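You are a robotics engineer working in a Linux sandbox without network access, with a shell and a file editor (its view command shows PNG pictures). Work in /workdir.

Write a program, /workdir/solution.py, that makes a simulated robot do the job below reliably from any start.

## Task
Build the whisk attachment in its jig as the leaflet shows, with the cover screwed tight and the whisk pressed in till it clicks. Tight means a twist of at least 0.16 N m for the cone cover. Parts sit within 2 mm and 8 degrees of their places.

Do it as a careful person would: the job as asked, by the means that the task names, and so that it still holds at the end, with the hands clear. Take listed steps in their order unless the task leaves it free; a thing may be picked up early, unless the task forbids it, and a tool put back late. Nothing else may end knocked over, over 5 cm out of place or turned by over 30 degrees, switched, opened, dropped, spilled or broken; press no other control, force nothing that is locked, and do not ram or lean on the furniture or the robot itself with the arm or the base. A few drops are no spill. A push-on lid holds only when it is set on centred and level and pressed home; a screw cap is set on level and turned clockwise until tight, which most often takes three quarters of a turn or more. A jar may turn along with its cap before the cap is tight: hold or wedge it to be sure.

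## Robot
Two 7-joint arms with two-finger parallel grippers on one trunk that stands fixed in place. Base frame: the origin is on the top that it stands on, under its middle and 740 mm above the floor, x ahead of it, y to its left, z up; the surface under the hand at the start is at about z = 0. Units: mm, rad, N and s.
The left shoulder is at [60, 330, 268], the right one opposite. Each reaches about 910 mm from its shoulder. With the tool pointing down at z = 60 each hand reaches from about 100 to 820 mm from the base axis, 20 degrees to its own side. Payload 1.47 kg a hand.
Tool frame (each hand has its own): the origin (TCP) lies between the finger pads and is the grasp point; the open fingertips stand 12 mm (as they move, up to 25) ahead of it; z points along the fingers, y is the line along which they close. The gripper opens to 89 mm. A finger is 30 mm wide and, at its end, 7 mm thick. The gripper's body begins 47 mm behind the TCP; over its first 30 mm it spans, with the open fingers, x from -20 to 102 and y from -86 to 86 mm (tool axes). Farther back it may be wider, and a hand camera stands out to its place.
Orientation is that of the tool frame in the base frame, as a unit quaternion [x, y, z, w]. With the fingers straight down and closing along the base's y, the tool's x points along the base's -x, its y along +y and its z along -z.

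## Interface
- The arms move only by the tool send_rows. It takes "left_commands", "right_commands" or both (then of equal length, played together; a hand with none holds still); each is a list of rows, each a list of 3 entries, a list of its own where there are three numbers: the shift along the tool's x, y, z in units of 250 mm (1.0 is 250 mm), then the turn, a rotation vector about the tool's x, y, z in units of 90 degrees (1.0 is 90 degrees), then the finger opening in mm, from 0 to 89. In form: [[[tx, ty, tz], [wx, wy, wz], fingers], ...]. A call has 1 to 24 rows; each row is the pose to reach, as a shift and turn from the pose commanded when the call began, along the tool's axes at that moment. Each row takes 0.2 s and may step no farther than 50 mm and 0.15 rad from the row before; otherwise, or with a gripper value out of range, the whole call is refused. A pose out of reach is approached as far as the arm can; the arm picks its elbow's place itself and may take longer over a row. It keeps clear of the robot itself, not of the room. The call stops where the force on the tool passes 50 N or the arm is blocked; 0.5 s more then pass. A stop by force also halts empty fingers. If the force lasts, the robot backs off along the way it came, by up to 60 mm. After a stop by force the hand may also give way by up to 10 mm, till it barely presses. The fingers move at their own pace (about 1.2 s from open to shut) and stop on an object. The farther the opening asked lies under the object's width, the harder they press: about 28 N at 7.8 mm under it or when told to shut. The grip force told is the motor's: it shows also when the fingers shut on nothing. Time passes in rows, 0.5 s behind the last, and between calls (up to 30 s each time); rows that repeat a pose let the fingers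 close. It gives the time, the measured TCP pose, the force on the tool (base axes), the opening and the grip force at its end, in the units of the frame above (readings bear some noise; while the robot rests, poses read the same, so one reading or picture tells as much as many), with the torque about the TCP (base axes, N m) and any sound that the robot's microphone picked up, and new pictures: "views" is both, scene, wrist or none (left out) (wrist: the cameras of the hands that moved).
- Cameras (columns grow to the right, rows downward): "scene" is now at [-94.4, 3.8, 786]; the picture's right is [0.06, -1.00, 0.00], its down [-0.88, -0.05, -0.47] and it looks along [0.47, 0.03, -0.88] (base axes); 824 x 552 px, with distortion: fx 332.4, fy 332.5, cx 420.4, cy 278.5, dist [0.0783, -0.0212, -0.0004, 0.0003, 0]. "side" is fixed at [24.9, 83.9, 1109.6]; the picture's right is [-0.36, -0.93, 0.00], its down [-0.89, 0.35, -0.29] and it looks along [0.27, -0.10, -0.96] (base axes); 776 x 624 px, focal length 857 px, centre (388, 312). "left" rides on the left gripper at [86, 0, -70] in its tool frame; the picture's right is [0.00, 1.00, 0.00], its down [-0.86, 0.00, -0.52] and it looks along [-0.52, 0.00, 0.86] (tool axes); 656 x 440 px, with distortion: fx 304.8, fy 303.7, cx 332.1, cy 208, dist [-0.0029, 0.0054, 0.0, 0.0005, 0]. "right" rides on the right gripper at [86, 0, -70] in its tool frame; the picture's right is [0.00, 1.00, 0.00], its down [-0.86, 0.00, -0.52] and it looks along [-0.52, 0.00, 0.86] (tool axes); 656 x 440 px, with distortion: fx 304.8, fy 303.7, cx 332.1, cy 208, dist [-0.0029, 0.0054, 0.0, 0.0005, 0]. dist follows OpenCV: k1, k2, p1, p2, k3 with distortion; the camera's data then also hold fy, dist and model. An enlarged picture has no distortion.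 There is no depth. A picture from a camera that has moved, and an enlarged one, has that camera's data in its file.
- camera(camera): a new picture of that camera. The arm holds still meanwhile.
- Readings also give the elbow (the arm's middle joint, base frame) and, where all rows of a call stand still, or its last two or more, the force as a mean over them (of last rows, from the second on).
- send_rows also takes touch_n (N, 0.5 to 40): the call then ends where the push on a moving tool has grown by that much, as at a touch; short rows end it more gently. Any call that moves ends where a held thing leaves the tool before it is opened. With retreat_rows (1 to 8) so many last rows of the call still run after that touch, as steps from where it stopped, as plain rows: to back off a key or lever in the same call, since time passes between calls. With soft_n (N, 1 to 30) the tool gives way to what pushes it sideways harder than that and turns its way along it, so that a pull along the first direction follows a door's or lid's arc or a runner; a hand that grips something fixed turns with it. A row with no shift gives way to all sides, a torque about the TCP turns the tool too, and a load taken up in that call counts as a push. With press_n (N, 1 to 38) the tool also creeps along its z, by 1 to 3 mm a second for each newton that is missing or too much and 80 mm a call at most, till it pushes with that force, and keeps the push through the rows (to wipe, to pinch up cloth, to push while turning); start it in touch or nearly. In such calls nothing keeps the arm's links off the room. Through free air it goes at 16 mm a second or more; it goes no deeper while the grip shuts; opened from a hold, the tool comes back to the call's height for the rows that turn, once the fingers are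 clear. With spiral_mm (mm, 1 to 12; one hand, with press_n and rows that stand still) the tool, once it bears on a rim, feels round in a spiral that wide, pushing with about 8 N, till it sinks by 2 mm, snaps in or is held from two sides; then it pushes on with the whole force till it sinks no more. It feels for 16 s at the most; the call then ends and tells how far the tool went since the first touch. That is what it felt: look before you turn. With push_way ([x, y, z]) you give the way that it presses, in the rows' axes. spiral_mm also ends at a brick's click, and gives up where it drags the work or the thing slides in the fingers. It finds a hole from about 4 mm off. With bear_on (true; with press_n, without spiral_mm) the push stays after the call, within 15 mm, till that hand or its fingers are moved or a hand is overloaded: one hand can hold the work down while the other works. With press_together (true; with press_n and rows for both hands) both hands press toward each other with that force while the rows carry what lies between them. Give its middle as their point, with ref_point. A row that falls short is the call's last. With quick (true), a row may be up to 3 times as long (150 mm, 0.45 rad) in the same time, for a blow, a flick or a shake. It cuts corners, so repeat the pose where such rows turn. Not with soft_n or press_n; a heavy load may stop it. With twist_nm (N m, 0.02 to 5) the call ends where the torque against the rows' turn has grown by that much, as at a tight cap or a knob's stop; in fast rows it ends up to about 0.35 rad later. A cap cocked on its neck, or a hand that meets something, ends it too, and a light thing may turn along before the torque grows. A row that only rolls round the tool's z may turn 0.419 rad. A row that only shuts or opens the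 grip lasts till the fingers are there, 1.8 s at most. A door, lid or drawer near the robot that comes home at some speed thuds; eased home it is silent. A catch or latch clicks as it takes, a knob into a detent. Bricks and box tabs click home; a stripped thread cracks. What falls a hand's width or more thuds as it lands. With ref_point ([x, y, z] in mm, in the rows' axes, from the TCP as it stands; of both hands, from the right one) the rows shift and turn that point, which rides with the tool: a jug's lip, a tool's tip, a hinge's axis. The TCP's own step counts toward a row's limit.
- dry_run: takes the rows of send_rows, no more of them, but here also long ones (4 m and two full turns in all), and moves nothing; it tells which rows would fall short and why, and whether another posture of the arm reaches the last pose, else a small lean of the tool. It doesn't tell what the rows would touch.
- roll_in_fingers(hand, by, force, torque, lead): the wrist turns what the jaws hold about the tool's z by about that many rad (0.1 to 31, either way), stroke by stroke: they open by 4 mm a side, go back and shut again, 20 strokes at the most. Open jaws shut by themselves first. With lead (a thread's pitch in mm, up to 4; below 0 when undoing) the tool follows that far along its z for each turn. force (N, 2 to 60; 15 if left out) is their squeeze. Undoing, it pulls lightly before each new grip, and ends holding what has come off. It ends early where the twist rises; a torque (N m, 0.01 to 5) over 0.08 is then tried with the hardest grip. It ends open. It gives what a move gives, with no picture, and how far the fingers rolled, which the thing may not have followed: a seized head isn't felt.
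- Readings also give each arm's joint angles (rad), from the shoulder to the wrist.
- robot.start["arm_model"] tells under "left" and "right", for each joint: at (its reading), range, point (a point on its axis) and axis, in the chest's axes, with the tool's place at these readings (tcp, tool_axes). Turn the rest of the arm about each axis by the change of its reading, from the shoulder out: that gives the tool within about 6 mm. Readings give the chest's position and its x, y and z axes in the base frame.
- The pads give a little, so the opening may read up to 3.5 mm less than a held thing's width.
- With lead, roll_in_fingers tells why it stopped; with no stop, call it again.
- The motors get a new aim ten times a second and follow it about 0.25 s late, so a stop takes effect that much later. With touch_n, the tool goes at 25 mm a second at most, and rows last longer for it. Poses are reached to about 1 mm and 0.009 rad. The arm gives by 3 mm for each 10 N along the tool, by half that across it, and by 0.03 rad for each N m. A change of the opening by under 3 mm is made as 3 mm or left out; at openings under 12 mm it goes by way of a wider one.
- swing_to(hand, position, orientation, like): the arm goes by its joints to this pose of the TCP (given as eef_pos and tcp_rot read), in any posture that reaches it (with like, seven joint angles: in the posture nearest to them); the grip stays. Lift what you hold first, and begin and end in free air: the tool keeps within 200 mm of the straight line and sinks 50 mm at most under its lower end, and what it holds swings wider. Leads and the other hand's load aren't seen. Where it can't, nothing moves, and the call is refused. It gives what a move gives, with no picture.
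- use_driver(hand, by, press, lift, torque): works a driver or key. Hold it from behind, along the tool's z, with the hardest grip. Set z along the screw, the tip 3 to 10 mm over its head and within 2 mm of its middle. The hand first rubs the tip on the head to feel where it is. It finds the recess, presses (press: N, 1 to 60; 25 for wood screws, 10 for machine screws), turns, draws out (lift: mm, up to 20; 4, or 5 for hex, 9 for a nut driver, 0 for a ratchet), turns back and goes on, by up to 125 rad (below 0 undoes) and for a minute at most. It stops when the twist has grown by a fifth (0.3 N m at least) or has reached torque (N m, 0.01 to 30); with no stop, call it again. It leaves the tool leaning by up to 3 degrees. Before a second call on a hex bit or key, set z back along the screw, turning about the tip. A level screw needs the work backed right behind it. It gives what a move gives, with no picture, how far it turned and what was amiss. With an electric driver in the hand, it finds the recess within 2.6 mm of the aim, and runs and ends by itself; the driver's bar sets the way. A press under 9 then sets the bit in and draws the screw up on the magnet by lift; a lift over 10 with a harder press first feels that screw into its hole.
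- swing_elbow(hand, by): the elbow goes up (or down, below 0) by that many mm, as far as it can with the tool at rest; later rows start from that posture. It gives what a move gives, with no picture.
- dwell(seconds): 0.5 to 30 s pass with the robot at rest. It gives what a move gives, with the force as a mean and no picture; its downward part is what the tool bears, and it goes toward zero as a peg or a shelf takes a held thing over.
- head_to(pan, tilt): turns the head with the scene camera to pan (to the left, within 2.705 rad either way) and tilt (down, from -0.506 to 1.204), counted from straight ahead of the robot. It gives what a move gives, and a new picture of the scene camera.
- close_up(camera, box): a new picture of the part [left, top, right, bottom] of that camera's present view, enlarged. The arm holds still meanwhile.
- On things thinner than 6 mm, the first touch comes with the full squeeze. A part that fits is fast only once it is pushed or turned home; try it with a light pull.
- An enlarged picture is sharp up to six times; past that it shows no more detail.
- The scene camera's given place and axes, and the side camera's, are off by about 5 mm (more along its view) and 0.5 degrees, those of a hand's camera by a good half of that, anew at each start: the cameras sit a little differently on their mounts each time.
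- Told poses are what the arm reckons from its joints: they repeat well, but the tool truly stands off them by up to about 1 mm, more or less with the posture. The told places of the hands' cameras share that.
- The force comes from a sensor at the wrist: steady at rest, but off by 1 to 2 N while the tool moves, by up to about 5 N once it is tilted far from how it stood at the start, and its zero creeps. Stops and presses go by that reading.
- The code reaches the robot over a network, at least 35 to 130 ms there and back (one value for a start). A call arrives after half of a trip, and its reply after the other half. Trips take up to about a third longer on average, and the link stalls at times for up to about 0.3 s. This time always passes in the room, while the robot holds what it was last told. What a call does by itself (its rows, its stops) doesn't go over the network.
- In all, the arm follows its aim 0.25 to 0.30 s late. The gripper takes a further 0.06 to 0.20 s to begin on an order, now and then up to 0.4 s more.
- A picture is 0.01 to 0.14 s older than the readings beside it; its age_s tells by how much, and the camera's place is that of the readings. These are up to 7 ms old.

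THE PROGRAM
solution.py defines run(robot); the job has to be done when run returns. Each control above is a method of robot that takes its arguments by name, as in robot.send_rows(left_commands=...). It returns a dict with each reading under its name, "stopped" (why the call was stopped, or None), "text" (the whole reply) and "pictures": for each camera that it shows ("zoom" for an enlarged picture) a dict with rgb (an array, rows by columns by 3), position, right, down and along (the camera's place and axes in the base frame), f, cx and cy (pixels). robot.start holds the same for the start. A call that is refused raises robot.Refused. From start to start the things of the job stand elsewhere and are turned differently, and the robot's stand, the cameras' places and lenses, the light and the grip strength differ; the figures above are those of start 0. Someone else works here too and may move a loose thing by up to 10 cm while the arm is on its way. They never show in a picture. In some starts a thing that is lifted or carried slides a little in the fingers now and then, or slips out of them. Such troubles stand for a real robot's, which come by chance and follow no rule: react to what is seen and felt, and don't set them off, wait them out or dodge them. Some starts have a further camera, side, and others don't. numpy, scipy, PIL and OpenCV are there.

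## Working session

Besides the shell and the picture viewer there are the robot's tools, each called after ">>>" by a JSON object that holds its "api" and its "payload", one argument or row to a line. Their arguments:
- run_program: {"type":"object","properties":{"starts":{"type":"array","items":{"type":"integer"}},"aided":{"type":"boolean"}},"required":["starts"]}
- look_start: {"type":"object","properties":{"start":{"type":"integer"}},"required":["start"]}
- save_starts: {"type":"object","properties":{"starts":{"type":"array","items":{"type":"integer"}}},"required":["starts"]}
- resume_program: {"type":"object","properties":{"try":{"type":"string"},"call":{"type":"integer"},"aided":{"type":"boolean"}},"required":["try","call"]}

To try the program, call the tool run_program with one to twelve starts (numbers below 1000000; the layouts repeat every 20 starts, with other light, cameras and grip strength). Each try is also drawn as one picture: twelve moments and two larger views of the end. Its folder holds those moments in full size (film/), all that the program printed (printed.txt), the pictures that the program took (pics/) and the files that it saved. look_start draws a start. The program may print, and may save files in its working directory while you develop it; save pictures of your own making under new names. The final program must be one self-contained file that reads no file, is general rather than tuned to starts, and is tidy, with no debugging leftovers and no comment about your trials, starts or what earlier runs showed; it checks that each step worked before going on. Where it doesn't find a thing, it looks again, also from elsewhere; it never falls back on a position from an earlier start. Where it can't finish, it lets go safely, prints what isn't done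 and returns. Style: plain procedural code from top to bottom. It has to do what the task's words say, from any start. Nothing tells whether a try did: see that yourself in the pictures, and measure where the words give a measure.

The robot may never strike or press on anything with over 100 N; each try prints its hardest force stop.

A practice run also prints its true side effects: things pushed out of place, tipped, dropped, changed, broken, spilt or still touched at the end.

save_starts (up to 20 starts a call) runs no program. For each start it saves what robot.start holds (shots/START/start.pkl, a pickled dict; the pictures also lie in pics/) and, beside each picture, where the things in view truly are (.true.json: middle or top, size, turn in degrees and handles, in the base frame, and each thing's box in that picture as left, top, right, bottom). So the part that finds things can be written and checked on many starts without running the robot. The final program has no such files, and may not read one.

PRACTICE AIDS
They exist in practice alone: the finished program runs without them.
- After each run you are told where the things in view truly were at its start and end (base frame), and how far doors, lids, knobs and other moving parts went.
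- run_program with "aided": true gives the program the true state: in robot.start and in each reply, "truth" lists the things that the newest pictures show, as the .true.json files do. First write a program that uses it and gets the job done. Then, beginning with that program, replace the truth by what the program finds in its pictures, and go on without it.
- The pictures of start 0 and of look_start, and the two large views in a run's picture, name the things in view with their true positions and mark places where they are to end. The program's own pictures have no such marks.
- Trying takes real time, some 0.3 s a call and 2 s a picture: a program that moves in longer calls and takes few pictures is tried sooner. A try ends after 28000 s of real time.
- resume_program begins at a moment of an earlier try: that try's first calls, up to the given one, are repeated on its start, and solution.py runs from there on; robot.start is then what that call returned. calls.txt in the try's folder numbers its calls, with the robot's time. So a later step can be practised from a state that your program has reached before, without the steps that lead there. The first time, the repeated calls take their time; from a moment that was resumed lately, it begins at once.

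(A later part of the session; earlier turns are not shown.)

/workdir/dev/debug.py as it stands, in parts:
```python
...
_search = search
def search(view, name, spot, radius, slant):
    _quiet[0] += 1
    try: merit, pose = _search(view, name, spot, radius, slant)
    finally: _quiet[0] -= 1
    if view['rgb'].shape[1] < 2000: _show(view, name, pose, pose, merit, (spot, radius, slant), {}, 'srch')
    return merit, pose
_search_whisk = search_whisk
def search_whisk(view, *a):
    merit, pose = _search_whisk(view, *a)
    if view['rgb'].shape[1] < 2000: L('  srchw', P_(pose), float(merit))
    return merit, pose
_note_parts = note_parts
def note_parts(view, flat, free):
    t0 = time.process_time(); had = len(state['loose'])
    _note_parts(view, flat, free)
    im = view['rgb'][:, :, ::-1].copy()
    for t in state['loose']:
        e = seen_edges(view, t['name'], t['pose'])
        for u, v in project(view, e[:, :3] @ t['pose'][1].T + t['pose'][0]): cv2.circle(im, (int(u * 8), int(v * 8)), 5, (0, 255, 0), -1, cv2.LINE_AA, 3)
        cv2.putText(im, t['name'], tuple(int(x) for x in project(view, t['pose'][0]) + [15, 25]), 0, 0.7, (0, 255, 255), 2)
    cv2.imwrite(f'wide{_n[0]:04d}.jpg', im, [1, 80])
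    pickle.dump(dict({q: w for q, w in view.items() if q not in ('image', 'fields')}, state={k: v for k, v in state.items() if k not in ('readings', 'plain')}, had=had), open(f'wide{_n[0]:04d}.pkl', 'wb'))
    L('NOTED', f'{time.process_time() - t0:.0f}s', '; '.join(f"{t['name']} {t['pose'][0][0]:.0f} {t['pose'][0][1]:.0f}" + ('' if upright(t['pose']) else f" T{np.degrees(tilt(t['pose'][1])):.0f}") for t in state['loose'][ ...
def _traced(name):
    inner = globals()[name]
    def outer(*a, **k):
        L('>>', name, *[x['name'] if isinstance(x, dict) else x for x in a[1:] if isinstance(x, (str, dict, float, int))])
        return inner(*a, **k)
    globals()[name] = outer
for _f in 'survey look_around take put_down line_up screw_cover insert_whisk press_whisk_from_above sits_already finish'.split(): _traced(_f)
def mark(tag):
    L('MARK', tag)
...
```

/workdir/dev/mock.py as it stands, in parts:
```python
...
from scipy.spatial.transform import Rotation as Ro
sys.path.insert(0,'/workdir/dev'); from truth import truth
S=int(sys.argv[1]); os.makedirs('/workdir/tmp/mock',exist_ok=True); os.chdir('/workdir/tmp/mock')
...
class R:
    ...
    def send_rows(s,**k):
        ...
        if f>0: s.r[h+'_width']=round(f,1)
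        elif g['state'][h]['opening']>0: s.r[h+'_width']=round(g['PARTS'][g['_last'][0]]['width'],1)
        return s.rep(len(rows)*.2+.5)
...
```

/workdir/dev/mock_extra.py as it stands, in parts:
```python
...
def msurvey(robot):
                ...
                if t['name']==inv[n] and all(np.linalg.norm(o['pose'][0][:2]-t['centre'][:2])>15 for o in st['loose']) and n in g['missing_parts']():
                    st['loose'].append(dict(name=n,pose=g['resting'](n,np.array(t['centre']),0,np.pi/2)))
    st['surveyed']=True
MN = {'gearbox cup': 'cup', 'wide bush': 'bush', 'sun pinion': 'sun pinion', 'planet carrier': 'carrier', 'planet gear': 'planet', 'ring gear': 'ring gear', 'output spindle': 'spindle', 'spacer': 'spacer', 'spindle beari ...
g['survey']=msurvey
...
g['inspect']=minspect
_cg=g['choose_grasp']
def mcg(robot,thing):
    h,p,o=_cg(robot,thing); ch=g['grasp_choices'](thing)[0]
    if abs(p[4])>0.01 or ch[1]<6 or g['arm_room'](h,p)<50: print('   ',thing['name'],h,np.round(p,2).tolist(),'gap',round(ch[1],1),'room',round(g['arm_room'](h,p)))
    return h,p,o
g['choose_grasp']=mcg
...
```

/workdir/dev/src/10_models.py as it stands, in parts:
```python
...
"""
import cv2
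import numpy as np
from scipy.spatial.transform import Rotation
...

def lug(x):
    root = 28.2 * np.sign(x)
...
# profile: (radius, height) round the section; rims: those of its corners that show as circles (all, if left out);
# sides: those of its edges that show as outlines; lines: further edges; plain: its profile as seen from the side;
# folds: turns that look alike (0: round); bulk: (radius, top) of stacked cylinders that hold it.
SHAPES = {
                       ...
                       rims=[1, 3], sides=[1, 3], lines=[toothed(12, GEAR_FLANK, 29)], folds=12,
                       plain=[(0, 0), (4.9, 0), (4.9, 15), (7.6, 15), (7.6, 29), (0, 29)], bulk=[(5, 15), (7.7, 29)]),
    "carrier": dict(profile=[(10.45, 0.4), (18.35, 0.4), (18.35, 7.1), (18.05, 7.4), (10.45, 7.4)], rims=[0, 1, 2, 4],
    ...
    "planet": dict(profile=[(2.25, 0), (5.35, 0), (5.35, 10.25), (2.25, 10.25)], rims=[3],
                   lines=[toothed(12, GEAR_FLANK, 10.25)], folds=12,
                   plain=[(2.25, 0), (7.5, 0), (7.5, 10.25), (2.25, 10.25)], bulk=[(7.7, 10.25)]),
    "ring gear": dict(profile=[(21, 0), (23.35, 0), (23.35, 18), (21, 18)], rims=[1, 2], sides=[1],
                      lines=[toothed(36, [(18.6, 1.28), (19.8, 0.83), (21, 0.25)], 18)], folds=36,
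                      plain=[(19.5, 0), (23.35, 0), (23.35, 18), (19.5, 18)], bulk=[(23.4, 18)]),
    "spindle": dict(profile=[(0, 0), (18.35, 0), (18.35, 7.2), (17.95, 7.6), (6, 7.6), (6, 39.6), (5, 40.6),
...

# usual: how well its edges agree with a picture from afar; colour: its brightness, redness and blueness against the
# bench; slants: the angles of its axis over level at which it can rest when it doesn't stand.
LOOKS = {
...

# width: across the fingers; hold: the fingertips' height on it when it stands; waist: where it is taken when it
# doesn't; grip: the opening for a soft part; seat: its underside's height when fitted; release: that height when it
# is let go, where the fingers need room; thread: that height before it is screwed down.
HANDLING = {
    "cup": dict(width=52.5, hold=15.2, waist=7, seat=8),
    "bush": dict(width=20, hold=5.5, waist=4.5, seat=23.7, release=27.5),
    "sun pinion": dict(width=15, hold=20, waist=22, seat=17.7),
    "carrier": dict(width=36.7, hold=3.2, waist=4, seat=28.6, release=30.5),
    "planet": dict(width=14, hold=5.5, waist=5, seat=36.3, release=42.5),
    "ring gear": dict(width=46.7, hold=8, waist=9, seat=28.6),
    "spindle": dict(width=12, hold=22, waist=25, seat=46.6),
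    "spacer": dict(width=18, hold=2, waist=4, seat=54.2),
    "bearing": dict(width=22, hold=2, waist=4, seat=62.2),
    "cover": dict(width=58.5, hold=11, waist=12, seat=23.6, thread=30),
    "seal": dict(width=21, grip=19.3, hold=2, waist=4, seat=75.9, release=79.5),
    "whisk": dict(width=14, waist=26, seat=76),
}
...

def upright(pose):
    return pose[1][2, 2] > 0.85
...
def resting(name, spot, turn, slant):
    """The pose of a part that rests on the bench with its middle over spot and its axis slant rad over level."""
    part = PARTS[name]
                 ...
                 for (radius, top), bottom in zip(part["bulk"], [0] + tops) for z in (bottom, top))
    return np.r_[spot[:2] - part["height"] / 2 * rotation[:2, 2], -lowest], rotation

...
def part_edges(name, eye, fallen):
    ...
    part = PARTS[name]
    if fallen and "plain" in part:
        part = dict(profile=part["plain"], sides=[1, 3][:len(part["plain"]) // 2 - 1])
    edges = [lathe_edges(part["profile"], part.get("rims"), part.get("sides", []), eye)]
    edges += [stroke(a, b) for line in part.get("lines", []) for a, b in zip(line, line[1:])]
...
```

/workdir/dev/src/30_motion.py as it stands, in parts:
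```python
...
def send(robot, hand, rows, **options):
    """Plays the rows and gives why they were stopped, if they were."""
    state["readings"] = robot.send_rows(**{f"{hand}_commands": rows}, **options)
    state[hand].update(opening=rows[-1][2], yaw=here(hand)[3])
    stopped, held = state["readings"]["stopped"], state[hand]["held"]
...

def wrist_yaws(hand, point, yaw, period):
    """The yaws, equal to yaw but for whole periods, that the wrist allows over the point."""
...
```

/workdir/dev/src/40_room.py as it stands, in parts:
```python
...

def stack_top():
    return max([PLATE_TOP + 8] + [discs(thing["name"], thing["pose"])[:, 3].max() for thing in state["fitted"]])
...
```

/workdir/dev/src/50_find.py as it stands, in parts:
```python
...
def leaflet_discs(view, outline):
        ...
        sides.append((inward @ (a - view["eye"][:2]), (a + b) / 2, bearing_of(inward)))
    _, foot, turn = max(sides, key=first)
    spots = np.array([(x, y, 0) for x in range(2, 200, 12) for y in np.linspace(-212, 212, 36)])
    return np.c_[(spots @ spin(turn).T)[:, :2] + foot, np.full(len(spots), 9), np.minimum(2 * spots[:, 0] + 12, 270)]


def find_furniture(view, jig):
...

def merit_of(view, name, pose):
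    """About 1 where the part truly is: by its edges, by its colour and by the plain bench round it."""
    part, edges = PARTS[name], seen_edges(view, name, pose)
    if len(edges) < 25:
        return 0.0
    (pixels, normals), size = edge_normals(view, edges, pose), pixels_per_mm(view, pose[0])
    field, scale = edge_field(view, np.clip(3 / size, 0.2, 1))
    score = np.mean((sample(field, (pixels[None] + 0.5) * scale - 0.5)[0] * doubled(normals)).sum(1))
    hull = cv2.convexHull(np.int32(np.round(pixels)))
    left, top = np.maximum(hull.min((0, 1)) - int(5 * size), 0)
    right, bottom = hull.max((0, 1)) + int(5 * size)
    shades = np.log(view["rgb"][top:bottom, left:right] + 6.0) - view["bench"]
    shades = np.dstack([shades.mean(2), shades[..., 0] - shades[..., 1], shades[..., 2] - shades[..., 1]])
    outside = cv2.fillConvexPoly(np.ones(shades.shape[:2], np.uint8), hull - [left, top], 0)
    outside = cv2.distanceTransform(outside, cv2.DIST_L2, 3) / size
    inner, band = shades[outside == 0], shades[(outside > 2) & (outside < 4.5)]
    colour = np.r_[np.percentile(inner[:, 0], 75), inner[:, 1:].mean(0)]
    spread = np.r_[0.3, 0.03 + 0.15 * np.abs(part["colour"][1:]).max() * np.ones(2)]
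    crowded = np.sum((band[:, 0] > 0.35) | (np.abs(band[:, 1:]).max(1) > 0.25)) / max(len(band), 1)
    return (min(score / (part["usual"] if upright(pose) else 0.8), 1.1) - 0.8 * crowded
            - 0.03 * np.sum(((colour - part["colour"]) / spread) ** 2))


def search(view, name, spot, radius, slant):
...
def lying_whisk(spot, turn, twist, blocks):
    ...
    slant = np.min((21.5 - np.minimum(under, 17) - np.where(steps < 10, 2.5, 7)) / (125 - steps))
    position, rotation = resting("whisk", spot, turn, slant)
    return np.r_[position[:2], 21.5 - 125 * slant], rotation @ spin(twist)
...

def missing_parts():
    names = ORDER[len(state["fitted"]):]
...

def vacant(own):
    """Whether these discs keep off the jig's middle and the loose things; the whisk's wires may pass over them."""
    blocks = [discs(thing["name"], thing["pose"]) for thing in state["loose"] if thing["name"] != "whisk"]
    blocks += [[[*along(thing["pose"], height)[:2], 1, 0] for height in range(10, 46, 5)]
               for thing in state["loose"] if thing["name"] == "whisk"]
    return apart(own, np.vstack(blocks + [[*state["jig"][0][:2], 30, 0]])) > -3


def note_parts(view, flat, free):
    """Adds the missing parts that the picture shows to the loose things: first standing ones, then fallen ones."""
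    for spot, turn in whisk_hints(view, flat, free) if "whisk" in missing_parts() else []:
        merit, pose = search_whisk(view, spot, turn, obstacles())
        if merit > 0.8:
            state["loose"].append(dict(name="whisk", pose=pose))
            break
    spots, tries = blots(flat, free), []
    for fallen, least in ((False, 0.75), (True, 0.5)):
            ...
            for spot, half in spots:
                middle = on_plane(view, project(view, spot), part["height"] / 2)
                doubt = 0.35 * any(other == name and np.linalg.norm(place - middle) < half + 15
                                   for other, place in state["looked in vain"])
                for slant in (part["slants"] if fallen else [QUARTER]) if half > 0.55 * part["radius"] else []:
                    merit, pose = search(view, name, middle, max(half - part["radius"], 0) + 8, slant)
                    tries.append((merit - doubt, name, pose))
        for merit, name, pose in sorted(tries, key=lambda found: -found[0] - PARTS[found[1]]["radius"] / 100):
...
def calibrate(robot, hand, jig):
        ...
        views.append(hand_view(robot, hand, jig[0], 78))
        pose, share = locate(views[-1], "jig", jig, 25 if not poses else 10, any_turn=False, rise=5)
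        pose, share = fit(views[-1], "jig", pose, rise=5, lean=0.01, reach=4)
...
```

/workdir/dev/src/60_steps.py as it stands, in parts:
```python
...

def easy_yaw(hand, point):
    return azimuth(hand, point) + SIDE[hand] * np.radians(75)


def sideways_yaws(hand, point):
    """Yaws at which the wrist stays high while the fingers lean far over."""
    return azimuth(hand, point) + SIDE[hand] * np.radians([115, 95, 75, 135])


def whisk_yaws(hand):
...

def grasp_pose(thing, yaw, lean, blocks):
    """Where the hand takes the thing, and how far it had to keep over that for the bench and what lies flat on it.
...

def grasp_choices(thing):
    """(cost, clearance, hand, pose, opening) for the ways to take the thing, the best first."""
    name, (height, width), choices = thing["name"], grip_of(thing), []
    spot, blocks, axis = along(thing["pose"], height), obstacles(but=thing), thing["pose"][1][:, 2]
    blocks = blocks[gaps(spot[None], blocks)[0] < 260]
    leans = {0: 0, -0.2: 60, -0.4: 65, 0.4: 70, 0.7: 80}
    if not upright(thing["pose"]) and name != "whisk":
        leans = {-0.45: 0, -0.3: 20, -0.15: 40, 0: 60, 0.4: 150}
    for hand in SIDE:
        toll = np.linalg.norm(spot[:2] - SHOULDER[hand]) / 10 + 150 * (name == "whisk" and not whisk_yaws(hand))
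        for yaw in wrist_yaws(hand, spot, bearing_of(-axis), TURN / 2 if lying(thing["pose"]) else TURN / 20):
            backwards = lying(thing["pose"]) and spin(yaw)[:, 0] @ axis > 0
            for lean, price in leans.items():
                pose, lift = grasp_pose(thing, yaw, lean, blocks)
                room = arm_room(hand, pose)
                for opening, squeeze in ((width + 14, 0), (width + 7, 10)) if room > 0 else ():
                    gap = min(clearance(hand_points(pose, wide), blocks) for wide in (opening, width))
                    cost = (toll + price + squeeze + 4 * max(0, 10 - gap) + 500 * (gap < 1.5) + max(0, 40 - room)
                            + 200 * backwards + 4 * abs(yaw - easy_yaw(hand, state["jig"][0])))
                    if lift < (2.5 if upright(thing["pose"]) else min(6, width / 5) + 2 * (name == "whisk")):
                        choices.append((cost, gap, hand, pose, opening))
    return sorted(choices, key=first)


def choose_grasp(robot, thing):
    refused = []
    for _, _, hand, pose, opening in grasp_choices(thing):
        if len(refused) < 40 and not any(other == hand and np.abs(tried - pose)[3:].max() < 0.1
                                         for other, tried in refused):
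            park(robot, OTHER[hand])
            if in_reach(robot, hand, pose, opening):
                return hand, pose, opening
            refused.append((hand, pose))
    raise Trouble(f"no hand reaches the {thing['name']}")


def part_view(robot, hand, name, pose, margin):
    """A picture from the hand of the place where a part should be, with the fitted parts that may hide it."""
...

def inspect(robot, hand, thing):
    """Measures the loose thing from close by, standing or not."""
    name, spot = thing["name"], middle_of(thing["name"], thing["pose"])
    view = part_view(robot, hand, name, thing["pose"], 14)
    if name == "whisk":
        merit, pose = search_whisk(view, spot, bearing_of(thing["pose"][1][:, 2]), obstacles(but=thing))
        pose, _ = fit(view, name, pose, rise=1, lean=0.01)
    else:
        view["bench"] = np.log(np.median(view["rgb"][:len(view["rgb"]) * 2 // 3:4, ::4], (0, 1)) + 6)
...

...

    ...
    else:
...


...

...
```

View /workdir/tmp/m.jpg

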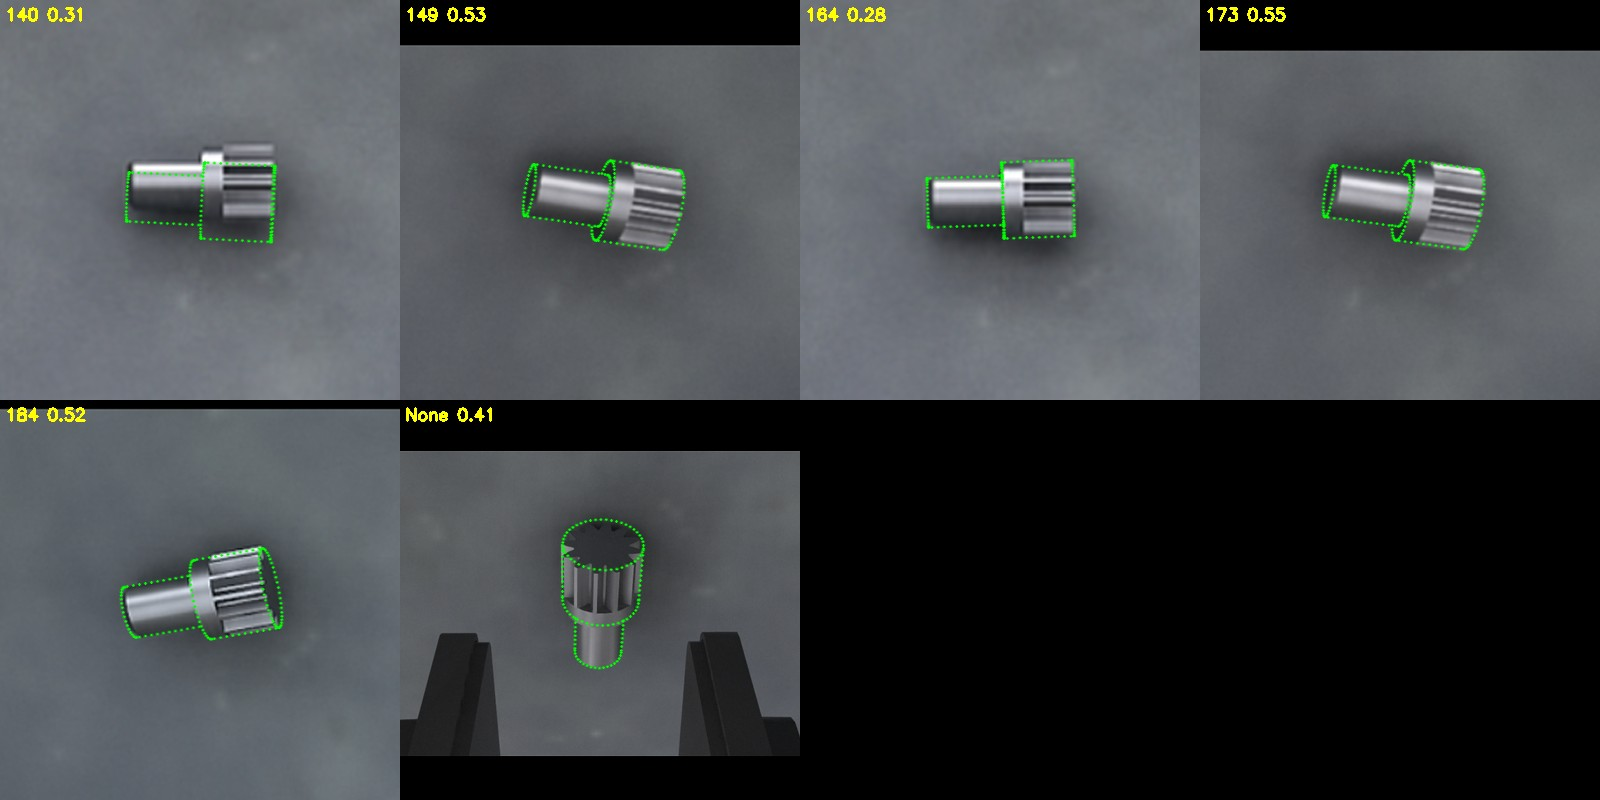

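```bash
cd /workdir && rm -rf dev/src_bak2 && cp -r dev/src dev/src_bak2 && cat > /tmp/ed.py <<'EOF'
def ed(f,*pairs):
    p='/workdir/dev/src/'+f; s=open(p).read()
    for a,b in zip(pairs[::2],pairs[1::2]):
        assert s.count(a)==1,(f,s.count(a),a[:80])
        s=s.replace(a,b)
    open(p,'w').write(s)
def fn(f,name,new):
    import re
    p='/workdir/dev/src/'+f; s=open(p).read()
    m=re.search(r'^def '+name+r'\(.*?(?=^\n\n(?:def |# -|class |[A-Z_]+ =)|\Z)',s,re.S|re.M); assert m,name
    s=s[:m.start()]+new.strip('\n')+'\n'+s[m.end():] if new.strip() else s[:m.start()]+s[m.end()+2:]
    open(p,'w').write(s)
EOF
cp /tmp/ed.py dev/ed.py; cat > /tmp/e1.py <<'EOF'
import sys; sys.path.insert(0,'/workdir/dev'); from ed import *
ed('10_models.py',
'''def lug(x):''','''def ribs(radius, bottom, top):
    return [[(x, y, bottom), (x, y, top)] for x, y, _ in hoop((0, 0), radius, 0)[:-1]]


def lug(x):''',
'''lines: further edges; plain: its profile as seen from the side;
# folds: turns''','''lines: further edges; fallen: all that, if it differs from the
# side; folds: turns''',
'''                       plain=[(0, 0), (4.9, 0), (4.9, 15), (7.6, 15), (7.6, 29), (0, 29)], bulk=[(5, 15), (7.7, 29)]),''',
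'''                       fallen=dict(profile=[(0, 0), (4.9, 0), (4.9, 15), (7.6, 15), (7.6, 19), (7, 29), (0, 29)],
                                   sides=[1, 3], lines=ribs(7.2, 19, 29)), bulk=[(5, 15), (7.7, 29)]),''',
'''                   lines=[toothed(12, GEAR_FLANK, 10.25)], folds=12,
                   plain=[(2.25, 0), (7.5, 0), (7.5, 10.25), (2.25, 10.25)], bulk=[(7.7, 10.25)]),''',
'''                   lines=[toothed(12, GEAR_FLANK, 10.25)], folds=12, bulk=[(7.7, 10.25)],
                   fallen=dict(profile=[(2.25, 0), (7.3, 0), (7.3, 10.25), (2.25, 10.25)], sides=[1],
                               lines=ribs(7.3, 0, 10.25))),''',
'''                      plain=[(19.5, 0), (23.35, 0), (23.35, 18), (19.5, 18)], bulk=[(23.4, 18)]),''',
'''                      fallen=dict(profile=[(19.5, 0), (23.35, 0), (23.35, 18), (19.5, 18)], sides=[1]),
                      bulk=[(23.4, 18)]),''',
'''    if fallen and "plain" in part:
        part = dict(profile=part["plain"], sides=[1, 3][:len(part["plain"]) // 2 - 1])
''','''    part = part.get("fallen", part) if fallen else part
''',
'''waist: where it is taken when it
# doesn't; grip''','''waists: (height, width) where it
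# is taken when it doesn't; grip''',
'hold=15.2, waist=7,','hold=15.2, waists=[(7, 58)],',
'hold=5.5, waist=4.5, seat=23.7, release=27.5','hold=4.6, waists=[(4.5, 20)], seat=23.7, release=28.2',
'hold=20, waist=22,','hold=20, waists=[(22, 15)],',
'hold=3.2, waist=4,','hold=3.2, waists=[(4, 36.7)],',
'hold=5.5, waist=5,','hold=5.5, waists=[(5, 15)],',
'hold=8, waist=9,','hold=8, waists=[(9, 46.7)],',
'hold=22, waist=25,','hold=22, waists=[(25, 12)],',
'width=18, hold=2, waist=4,','width=18, hold=2, waists=[(4, 18)],',
'width=22, hold=2, waist=4,','width=22, hold=2, waists=[(4, 22)],',
'hold=11, waist=12,','hold=11, waists=[(12, 58.5)],',
'grip=19.3, hold=2, waist=4, seat=75.9, release=79.5','grip=18.8, hold=2, waists=[(4, 21)], seat=75.9, release=82.5',
'width=14, waist=26,','width=14, waists=[(26, 14), (36, 14), (122, 43)],',
'''def upright(pose):''','''def askew(pose):
    return abs(pose[1][2, 2]) < 0.985


def upright(pose):''',
'''rests on the bench with its middle over spot and its axis slant rad over level."""''','''rests at spot's height with its middle over spot and its axis slant rad over level."""''',
'rotation[:2, 2], -lowest], rotation','rotation[:2, 2], spot[2] - lowest], rotation',
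)
fn('20_vision.py','locate','''
def agreement(view, name, pose):
    """For each edge point in sight, from -1 to 1: how plainly the picture has an edge there that runs its way."""
    pixels, normals = edge_normals(view, seen_edges(view, name, pose), pose)
    field, scale = edge_field(view, np.clip(3 / pixels_per_mm(view, pose[0]), 0.2, 1))
    return (sample(field, (pixels[None] + 0.5) * scale - 0.5)[0] * doubled(normals)).sum(1)


def turned_round(pose, folds, count):
    """The pose, and that many in all that differ from it by a turn about its axis."""
    return [(pose[0], pose[1] @ spin(TURN / folds * k / count)) for k in range(count)] if folds else [pose]


def locate(view, name, pose, radius, rise=0.3, lean=0.002):
    """Finds the thing within radius mm of the pose, however it is turned: (pose, share of its edges found)."""
    folds = PARTS[name]["folds"] if name in PARTS else 0
    for reach in (radius, 2.0) if radius > 4 else (radius,):
        _, pose = max((match(view, name, turned, reach) for turned in turned_round(pose, folds, 6)), key=first)
    pose, share = fit(view, name, pose, rise, lean, 0.7)
    if folds in (2, 3) and share > 0.3:
        pose = max(turned_round(pose, folds, 45), key=lambda turned: np.sum(agreement(view, name, turned) - 0.25))
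        pose, share = fit(view, name, pose, rise, lean, 0.7)
    return pose, share
''')
ed('30_motion.py',
'''    state["readings"] = robot.send_rows(**{f"{hand}_commands": rows}, **options)
''','''    before = reading(hand, "eef_pos")
    state["readings"] = robot.send_rows(**{f"{hand}_commands": rows}, **options)
''',
'''        state[hand]["held"] = None
''','''        way = reading(hand, "eef_pos") - before
        state[hand]["held"], state["lost at"] = None, before + way * max(0.5, 1 - 60 / (np.linalg.norm(way) + 1))
''',
'''def wrist_yaws(hand, point, yaw, period):''','''def easy_yaw(hand, point):
    return azimuth(hand, point) + SIDE[hand] * np.radians(75)


def nearer_hand(point):
    return "left" if point[1] > 0 else "right"


def wrist_yaws(hand, point, yaw, period):''')
ed('40_room.py','''def stack_top():''','''def floor_at(spot, blocks):
    """The point on the bench, or on top of the discs that stand there, at this spot."""
    return np.r_[spot[:2], blocks[gaps(spot[None], blocks)[0] < 0, 3].max(initial=0)]


def stack_top():''')
ed('50_find.py',
'''    _, foot, turn = max(sides, key=first)
    spots = np.array([(x, y, 0) for x in range(2, 200, 12) for y in np.linspace(-212, 212, 36)])
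''','''    _, foot, turn = max(sides, key=first)
    depth, aside = ((outline[:, 0, ::-1] + MAP_CORNER - foot) @ spin(turn)[:2, :2]).T
    middle = (aside[depth < 18].min() + aside[depth < 18].max()) / 2
    spots = np.array([(x, middle + y, 0) for x in range(2, 200, 12) for y in np.linspace(-206, 206, 36)])
''',
'''    position, rotation = resting("whisk", spot, turn, slant)''','''    position, rotation = resting("whisk", spot, turn, slant)''',
'''pose, share = locate(views[-1], "jig", jig, 25 if not poses else 10, any_turn=False, rise=5)''','''pose, share = locate(views[-1], "jig", jig, 25 if not poses else 10, rise=5)''',
'''    note_parts(view, flat, free)
    look_around(robot)
''','''    note_parts(view, flat, free)
''')
fn('50_find.py','merit_of','''
def merit_of(view, name, pose):
    """About 1 where the part truly is: by its edges, by its colour and, from afar, by the plain bench round it."""
    part, edges = PARTS[name], seen_edges(view, name, pose)
    if len(edges) < 25:
        return 0.0
    pixels, size = edge_normals(view, edges, pose)[0], pixels_per_mm(view, pose[0])
    hull = cv2.convexHull(np.int32(np.round(pixels)))
    left, top = np.maximum(hull.min((0, 1)) - int(5 * size), 0)
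    right, bottom = hull.max((0, 1)) + int(5 * size)
    shades = np.log(view["rgb"][top:bottom, left:right] + 6.0) - view["bench"]
    shades = np.dstack([shades.mean(2), shades[..., 0] - shades[..., 1], shades[..., 2] - shades[..., 1]])
    outside = cv2.fillConvexPoly(np.ones(shades.shape[:2], np.uint8), hull - [left, top], 0)
    outside = cv2.distanceTransform(outside, cv2.DIST_L2, 3) / size
    inner, band = shades[outside == 0], shades[(outside > 2) & (outside < 4.5)]
    colour = np.r_[np.percentile(inner[:, 0], 75), inner[:, 1:].mean(0)]
    spread = np.r_[0.3, 0.03 + 0.15 * np.abs(part["colour"][1:]).max() * np.ones(2)]
    merit = agreement(view, name, pose).mean() / part["usual"][not upright(pose)]
    if "fingers" not in view:
        crowded = np.sum((band[:, 0] > 0.35) | (np.abs(band[:, 1:]).max(1) > 0.25)) / max(len(band), 1)
        merit = min(merit, 1.1) - 0.8 * crowded
    return merit - 0.03 * np.sum(((colour - part["colour"]) / spread) ** 2)
''')
fn('50_find.py','search','''
def search(view, name, spot, radius, slant):
    """(merit, pose): where within radius mm of the spot the part agrees best with the picture at this slant."""
    poses = turned_round(resting(name, spot, 0, slant), PARTS[name]["folds"], 6)
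    if abs(slant) != QUARTER:
        poses = [resting(name, spot, turn, slant) for turn in np.arange(0, TURN, TURN / (8 if slant > 1 else 24))]
    _, pose = max((match(view, name, pose, radius) for pose in poses), key=first)
    merit = merit_of(view, name, pose)
    if merit > 0.25:
        pose, _ = locate(view, name, pose, 2)
        merit = merit_of(view, name, pose)
    return merit, pose


def search_closely(view, name, spots, radius):
    """(merit, pose) of the part near one of the spots in a hand's picture, be it standing, propped up or fallen."""
    view["bench"] = np.log(np.median(view["rgb"][:len(view["rgb"]) * 2 // 3:4, ::4], (0, 1)) + 6)
    twins = [thing["pose"][0] for thing in state["fitted"] if PARTS[thing["name"]]["folds"] == 12]
    tries = [(0.0, resting(name, spots[0], 0, QUARTER))]
    for slants in ([QUARTER], [QUARTER - 0.33] + PARTS[name]["slants"]):
        tries += [search(view, name, spot, radius, slant) for spot in spots for slant in slants]
        tries = [(merit, pose) for merit, pose in tries
                 if name != "planet" or all(np.linalg.norm(pose[0][:2] - twin[:2]) > 5 for twin in twins) or not merit]
        if max(tries, key=first)[0] > 0.95 and all(spot[2] == 0 for spot in spots):
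            return max(tries, key=first)
    for _, pose in sorted(tries, key=first)[-3:]:
        for reach in (2.5, 1.5):
            pose, _ = fit(view, name, pose, rise=4, lean=0.1, reach=reach)
        tries.append((merit_of(view, name, pose) - 0.03, pose))
    return max(tries, key=first)
''')
fn('50_find.py','vacant','''
def vacant(own):
    """Whether these discs keep off the robot, the leaflet, the jig's middle and the loose things.  The whisk's wires
    may pass over them."""
    blocks = [discs(thing["name"], thing["pose"]) for thing in state["loose"] if thing["name"] != "whisk"]
    blocks += [[[*along(thing["pose"], height)[:2], 1, 0] for height in range(10, 46, 5)]
               for thing in state["loose"] if thing["name"] == "whisk"]
    blocks += [state["furniture"][state["furniture"][:, 3] > 60], [*state["jig"][0][:2], 30, 0]]
    return apart(own, np.vstack(blocks)) > -3 and trunk_room(own) > 2


def doubt(name, spot, radius):
    """What speaks against a place where the part was looked for in vain."""
    return 0.35 * sum(other == name and np.linalg.norm((place - spot)[:2]) < radius
                      for other, place in state["looked in vain"])
''')
ed('50_find.py',
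'''                middle = on_plane(view, project(view, spot), part["height"] / 2)
                doubt = 0.35 * any(other == name and np.linalg.norm(place - middle) < half + 15
                                   for other, place in state["looked in vain"])
''','''                middle = on_plane(view, project(view, spot), part["height"] / 2) * [1, 1, 0]
''','tries.append((merit - doubt, name, pose))','tries.append((merit - doubt(name, middle, half + 15), name, pose))')
fn('50_find.py','look_around','''
def look_closely(robot, name, centre):
    """Looks from two sides for a part that may have fallen on something near centre.  Says whether it was found."""
    hand, blocks = nearer_hand(centre), obstacles()
    spots = [floor_at(centre + [x, y, 0], blocks) for x in range(-60, 61, 30) for y in range(-60, 61, 30)]
    spots = [spot for spot in spots if spot[2] < 70]
    park(robot, OTHER[hand])
    for yaw in easy_yaw(hand, centre) + SIDE[hand] * np.array([0, 1.7]):
        pose = lifted_clear(hand, np.r_[(centre + spin(yaw) @ [50, 0, 0])[:2], 150, yaw, 0], OPEN, 30)
        if arm_room(hand, pose) < 20:
            continue
        travel(robot, hand, pose, OPEN, rest=3)
        view = hand_view(robot, hand, np.r_[centre[:2], 15], 80)
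        view["solids"] = [(thing["name"], thing["pose"]) for thing in state["fitted"] if thing["name"] in ("cup", "cover")]
        merit, found = search_closely(view, name, spots, 20)
        if merit - doubt(name, middle_of(name, found), 20) > 0.65:
            state["loose"].append(dict(name=name, pose=found))
            return True
    return False


def look_around(robot, name):
    """Looks for a part with the hands' cameras where the head's can't see: by the mast, the arms and the jig.
    Says whether it was found."""
    jig = state["jig"][0]
    for x, y, yaw in ((230, 60, 3.3), (jig[0] + 40, 170, 1.2), (300, 470, 3.0), (jig[0] - 40, 400, 0.6)):
        for hand, side in SIDE.items():
            park(robot, OTHER[hand])
            pose = lifted_clear(hand, np.array([x, side * y, 250, side * yaw, 0]), OPEN, 30)
            pose[3] = side * np.clip(yaw, side * azimuth(hand, pose) + 0.3, 9)
            travel(robot, hand, pose, OPEN, rest=3)
            view = wide_view(robot, hand, robot.camera(camera=hand)["pictures"][hand], 1100)
            view = remounted(view, state[hand]["mount"])
            note_parts(view, *bench_map(view))
            if loose_ones(name):
                return True
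    return False
''')
ed('50_find.py','def missing_parts():','''def loose_ones(name):
    return [thing for thing in state["loose"] if thing["name"] == name]


def missing_parts():''')
import re
p='/workdir/dev/src/10_models.py'; s=open(p).read()
F={'cup':.6,'bush':.7,'sun pinion':.45,'carrier':.55,'planet':.5,'ring gear':.6,'spindle':.6,'spacer':.7,'bearing':.6,'cover':.65,'seal':.7}
for n,u in F.items(): s,k=re.subn(r'("%s": dict\(usual=)([0-9.]+)'%n,r'\1(\2, %s)'%u,s); assert k==1
s=s.replace("# usual: how well its edges agree with a picture from afar; colour: its brightness, redness and blueness against the\n# bench; slants:","# usual: how well its edges agree with a picture from afar, standing and fallen; colour: its brightness, redness and\n# blueness against the bench; slants:")
open(p,'w').write(s)

fn('60_steps.py','easy_yaw','')
fn('60_steps.py','grip_of','')
fn('60_steps.py','grasp_pose','''
def grasp_pose(thing, waist, yaw, lean, blocks):
    """Where the hand takes the thing, and how far it had to keep over that for the bench and what lies low on it.
    A fallen thing is taken at the fingers' far edge, so that it can be set on its foot."""
    (height, width), pose = waist, np.array([0, 0, 0, yaw, lean])
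    point, tip = along(thing["pose"], height), tip_reach(width)
    if upright(thing["pose"]):
        pad = [np.clip(-30 * lean, -13, 10), 0, tip]
    elif thing["name"] == "whisk":
        pad = [-4, 0, tip - 4 - width / 5]
    else:
        pad = [min(height, 11) - 15, 0, tip - min(7, 2 + width / 5)]
    pose[:3] = point - tool_axes(pose) @ pad
    low = blocks[blocks[:, 3] < point[2] + 1]
    lift = max(0, lift_needed(np.vstack([hand_points(pose, width + more) for more in (0, 14)]), low, 1) + 1.4)
    return raised(pose, lift), lift


def most_lift(thing, width):
    """How far over the best grasp the fingers still hold the thing."""
    return 2.5 if upright(thing["pose"]) else min(6, width / 5) + 2 * (thing["name"] == "whisk")
''')
fn('60_steps.py','grasp_choices','''
def grasp_choices(thing):
    """The ways to take the thing, the best first."""
    name, axis, choices = thing["name"], thing["pose"][1][:, 2], []
    waists = [(PARTS[name]["hold"], PARTS[name]["width"])] if upright(thing["pose"]) else PARTS[name]["waists"]
    leans = {0: 0, -0.2: 60, -0.4: 65, 0.4: 70, -0.7: 75, 0.7: 80, 0.95: 90, 1.2: 95}
    if not upright(thing["pose"]) and name != "whisk":
        leans = {-0.45: 0, -0.3: 20, -0.15: 40, 0: 60, 0.4: 150, 0.8: 200}
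    for (rank, waist), hand in itertools.product(enumerate(waists), SIDE):
        spot, width, blocks = along(thing["pose"], waist[0]), waist[1], obstacles(but=thing)
        blocks = blocks[gaps(spot[None], blocks)[0] < 260]
        toll = (np.linalg.norm(spot[:2] - SHOULDER[hand]) / 10 + 40 * rank ** 2
                + 150 * (name == "whisk" and not whisk_yaws(hand)))
        yaws = wrist_yaws(hand, spot, azimuth(nearer_hand(spot), spot), TURN / 20)
        if askew(thing["pose"]):
            yaws = wrist_yaws(hand, spot, bearing_of(-axis), TURN / 2)
        for yaw, (lean, price) in itertools.product(yaws, leans.items()):
            pose, lift = grasp_pose(thing, waist, yaw, lean, blocks)
            room, backwards = arm_room(hand, pose), lying(thing["pose"]) and spin(yaw)[:, 0] @ axis > 0
            if room < 0 or lift > most_lift(thing, width):
                continue
            for opening, squeeze in ((width + 14, 0), (width + 7, 10)):
                gap = min(clearance(hand_points(pose, wide), blocks) for wide in (opening, width))
                cost = (toll + price + squeeze + 4 * max(0, 10 - gap) + 500 * (gap < 1.5) + max(0, 40 - room)
                        + 200 * backwards + 4 * abs(yaw - easy_yaw(hand, state["jig"][0])))
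                choices.append(dict(cost=cost, gap=gap, hand=hand, pose=pose, opening=opening, waist=waist))
    return sorted(choices, key=lambda choice: choice["cost"])
''')
fn('60_steps.py','choose_grasp','''
def choose_grasp(robot, thing):
    refused = []
    for choice in grasp_choices(thing):
        hand, pose = choice["hand"], choice["pose"]
        if len(refused) < 60 and not any(other == hand and np.abs(tried - pose).max() < 0.1 for other, tried in refused):
            park(robot, OTHER[hand])
            if in_reach(robot, hand, pose, choice["opening"]):
                return hand, pose, choice["opening"], choice["waist"]
            refused.append((hand, pose))
    state["looked in vain"].append((thing["name"], middle_of(thing["name"], thing["pose"])))
    raise Trouble(f"no hand reaches the {thing['name']}")
''')
fn('60_steps.py','inspect','''
def inspect(robot, hand, thing):
    """Measures the loose thing from close by, standing or not."""
    name, spot = thing["name"], middle_of(thing["name"], thing["pose"])
    view = part_view(robot, hand, name, thing["pose"], 14)
    if name == "whisk":
        merit, pose = search_whisk(view, spot, bearing_of(thing["pose"][1][:, 2]), obstacles(but=thing))
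        pose, _ = fit(view, name, pose, rise=1, lean=0.01)
    else:
        floor = spot[2] - middle_of(name, resting(name, 0 * spot, 0, QUARTER - tilt(thing["pose"][1])))[2]
        merit, pose = search_closely(view, name, [np.r_[spot[:2], floor * (floor > 3)]], 14)
    if merit < 0.5:
        state["looked in vain"].append((name, spot))
        raise Trouble(f"the {name} isn't where it was seen")
    thing["pose"] = pose
''')
fn('60_steps.py','take','''
def take(robot, thing):
    """Takes the loose thing, after a look from close by.  Gives the hand that holds it."""
    name = thing["name"]
    for _ in range(3):
        hand, pose, opening, waist = choose_grasp(robot, thing)
        top, before = discs(name, thing["pose"])[:, 3].max(), thing["pose"][1][:, 2]
        hover = raised(pose, top + 24 - hand_points(pose, opening)[:, 2].min())
        travel(robot, hand, lifted_clear(hand, hover, opening, 10), opening)
        inspect(robot, hand, thing)
        axis, blocks = thing["pose"][1][:, 2], obstacles(but=thing)
        turn = askew(thing["pose"]) * wrap(bearing_of(-axis) - pose[3], TURN / 2)
        pose, lift = grasp_pose(thing, waist, pose[3] + turn, pose[4], blocks)
        if (axis @ before > 0.93 and abs(turn) < 0.4 and lift < most_lift(thing, waist[1]) + 1
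                and clearance(hand_points(pose, opening), blocks) > 0):
            break
    else:
        raise Trouble(f"the fingers have no room at the {name}")
    near = raised(pose, min(top, pose[2] + 10) + 5 - hand_points(pose, opening)[:, 2].min())
    near = lifted_clear(hand, near, opening, 3)
    stopped = (move(robot, hand, [np.r_[pose[:2], here(hand)[2] - 8, pose[3:]], near], step=20)
               or move(robot, hand, [pose], step=5, touch_n=4))
    if stopped and here(hand)[2] > pose[2] + 2:
        raise Trouble(f"the fingers met something on the way to the {name}")
    grip(robot, hand, name, thing["pose"], *waist)
    state["loose"] = [other for other in state["loose"] if other is not thing]
    return hand
''')
ed('10_models.py','import cv2\n','import itertools\n\nimport cv2\n')
ed('60_steps.py',
'''        pose, share = locate(view, name, (position, squash @ rotation), 8 if tries else 4,
                             any_turn=part["folds"] > 3 or bool(tries), rise=rise, lean=0.03)''',
'''        pose, share = locate(view, name, (position, squash @ rotation), 8 if tries else 4, rise, 0.03)''',
'locate(view, "jig", jig, 2, any_turn=False)','locate(view, "jig", jig, 2)',
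'pose = resting(name, spot, turn, QUARTER if','pose = resting(name, spot * [1, 1, 0], turn, QUARTER if',
'''        askew = np.abs(wrap(yaws''','''        slant = np.abs(wrap(yaws''','np.abs(askew - np.radians(50))','np.abs(slant - np.radians(50))',
'''def fit_part(robot, hand):''','''def press_seal(robot, hand):
    """Pushes the seal down the spindle with a fingertip on either side of it."""
    seal, spindle, opening = PARTS["seal"], last_fitted("spindle"), 14.5
    home = np.r_[along(spindle["pose"], PARTS["spindle"]["height"])[:2],
                 seal["seat"] + seal["height"] + tip_reach(opening), here(hand)[3], 0]
    move(robot, hand, [raised(here(hand), home[2] + 17 - here(hand)[2])], step=10)
    move(robot, hand, [raised(home, 17)], opening, rest=3)
    move(robot, hand, [raised(home, -2.5)], step=2, touch_n=10)
    move(robot, hand, [raised(here(hand), 10)], step=5)
    send(robot, hand, still(30))


def fit_part(robot, hand):''',
'''            let_go(robot, hand)
            found, sits''','''            let_go(robot, hand)
            if name == "seal":
                press_seal(robot, hand)
            found, sits''',
'''    hand = min(SIDE, key=lambda hand: np.linalg.norm(state["jig"][0][:2] - SHOULDER[hand]))
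''','''    hand = nearer_hand(state["jig"][0])
''')
fn('70_job.py','next_part','''
def seek(robot, name):
    """Looks for a part that the head's camera didn't show: in its place, where it was lost, on the jig, all round,
    and under the whisk."""
    if state["lost at"] is not None and name != "whisk":
        if sits_already(robot, name) or any(look_closely(robot, name, centre)
                                            for centre in (state["lost at"], state["jig"][0])):
            return
    if look_around(robot, name):
        return
    if state["whisk moved"] or not loose_ones("whisk"):
        raise Trouble(f"the {name} is nowhere to be seen")
    put_down(robot, take(robot, loose_ones("whisk")[0]))
    state.update({"whisk moved": True, "surveyed": False})


def next_part(robot, name):
    """Fits the next part, or sets down anew what is in its way or wasn't taken as fitting needs."""
    thing = min(loose_ones(name), key=lambda thing: np.linalg.norm(thing["pose"][0] - state["jig"][0]))
    blocker = in_the_way(thing)
    hand = take(robot, blocker or thing)
    lean = upright_lean(hand)
    if not blocker and name != "whisk" and abs(lean) < 0.12:
        fit_part(robot, hand)
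    elif not blocker and name == "whisk" and 1.3 < lean < 1.65 and reading(hand, "width") < 20 and whisk_yaws(hand):
        insert_whisk(robot, hand)
    else:
        put_down(robot, hand)
''')
ed('70_job.py',
'''    else:
        next_part(robot)''','''    elif loose_ones(ORDER[len(state["fitted"])]):
        next_part(robot, ORDER[len(state["fitted"])])
    else:
        seek(robot, ORDER[len(state["fitted"])])''',
'"tight": False, "clicked": False}','"lost at": None, "tight": False, "clicked": False}',
'(not choices or choices[0][1] < 1.5)','(not choices or choices[0]["gap"] < 1.5)',
'''            state["surveyed"] = False
''','''            state["surveyed"] = False
            if state["lost at"] is None and state["jig"]:
                state["lost at"] = state["jig"][0]
''')
EOF
python /tmp/e1.py && sed -i "s/h,p,o=_cg(robot,thing)/h,p,o,w=_cg(robot,thing)/; s/ch\[1\]/ch['gap']/g; s/return h,p,o$/return h,p,o,w/; s/or g\['arm_room'\](h,p)<50/or g['arm_room'](h,p)<25 or w[0]>30/; s/'gap',round/w,'gap',round/" dev/mock_extra.py && cat >> dev/mock_extra.py <<'EOF'
def mla(robot,name): msurvey(robot); return bool(g['loose_ones'](name))
g['look_around']=mla
EOF
sed -i "s/g\['resting'\](n,np.array(t\['centre'\]),/g['resting'](n,np.array(t['centre'])*[1,1,0],/" dev/mock_extra.py
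sed -i "s/s.r\[h+'_width'\]=round(g\['PARTS'\]\[g\['_last'\]\[0\]\]\['width'\],1)/s.r[h+'_width']=round(g['PARTS'][g['_last'][0]]['width'] if g['state'][h]['opening']<40 or g['_last'][0]!='whisk' else 43,1)/" dev/mock.py
sed -i "s/'survey look_around take/'survey look_around look_closely press_seal take/" dev/debug.py; echo "MOST_TROUBLES = 6" >> dev/debug.py
export OMP_NUM_THREADS=1; python dev/build.py && python -m py_compile solution.py;  (python dev/t_scene.py 23 24 27 28 29 32 33 36 21 22 > tmp/a.txt 2>&1 &) ; python dev/t_scene.py 26 30 31 34 35 38 39 40 45 57; sleep 5; cat tmp/a.txt
```

```text
26 18 s bad [] miss [] furn 742
30 13 s bad [] miss [] furn 742
31 13 s bad [] miss [] furn 742
34 29 s bad [] miss ['carrier', 'planet'] furn 742
35 13 s bad [] miss [] furn 742
38 14 s bad [] miss [] furn 742
39 13 s bad [] miss [] furn 742
40 12 s bad [] miss [] furn 742
45 18 s bad [] miss [] furn 742
57 21 s bad [('bearing', [635.0, 222.0, 11.0], 90)] miss [] furn 742
23 14 s bad [] miss [] furn 742
24 12 s bad [] miss [] furn 742
27 13 s bad [] miss [] furn 742
28 15 s bad [('carrier', [252.0, 403.0, -0.0], 0)] miss [] furn 742
29 18 s bad [] miss [] furn 742
32 16 s bad [] miss [] furn 742
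33 14 s bad [] miss [] furn 742
36 12 s bad [] miss [] furn 742
21 12 s bad [] miss [] furn 742
22 13 s bad [] miss [] furn 742
```

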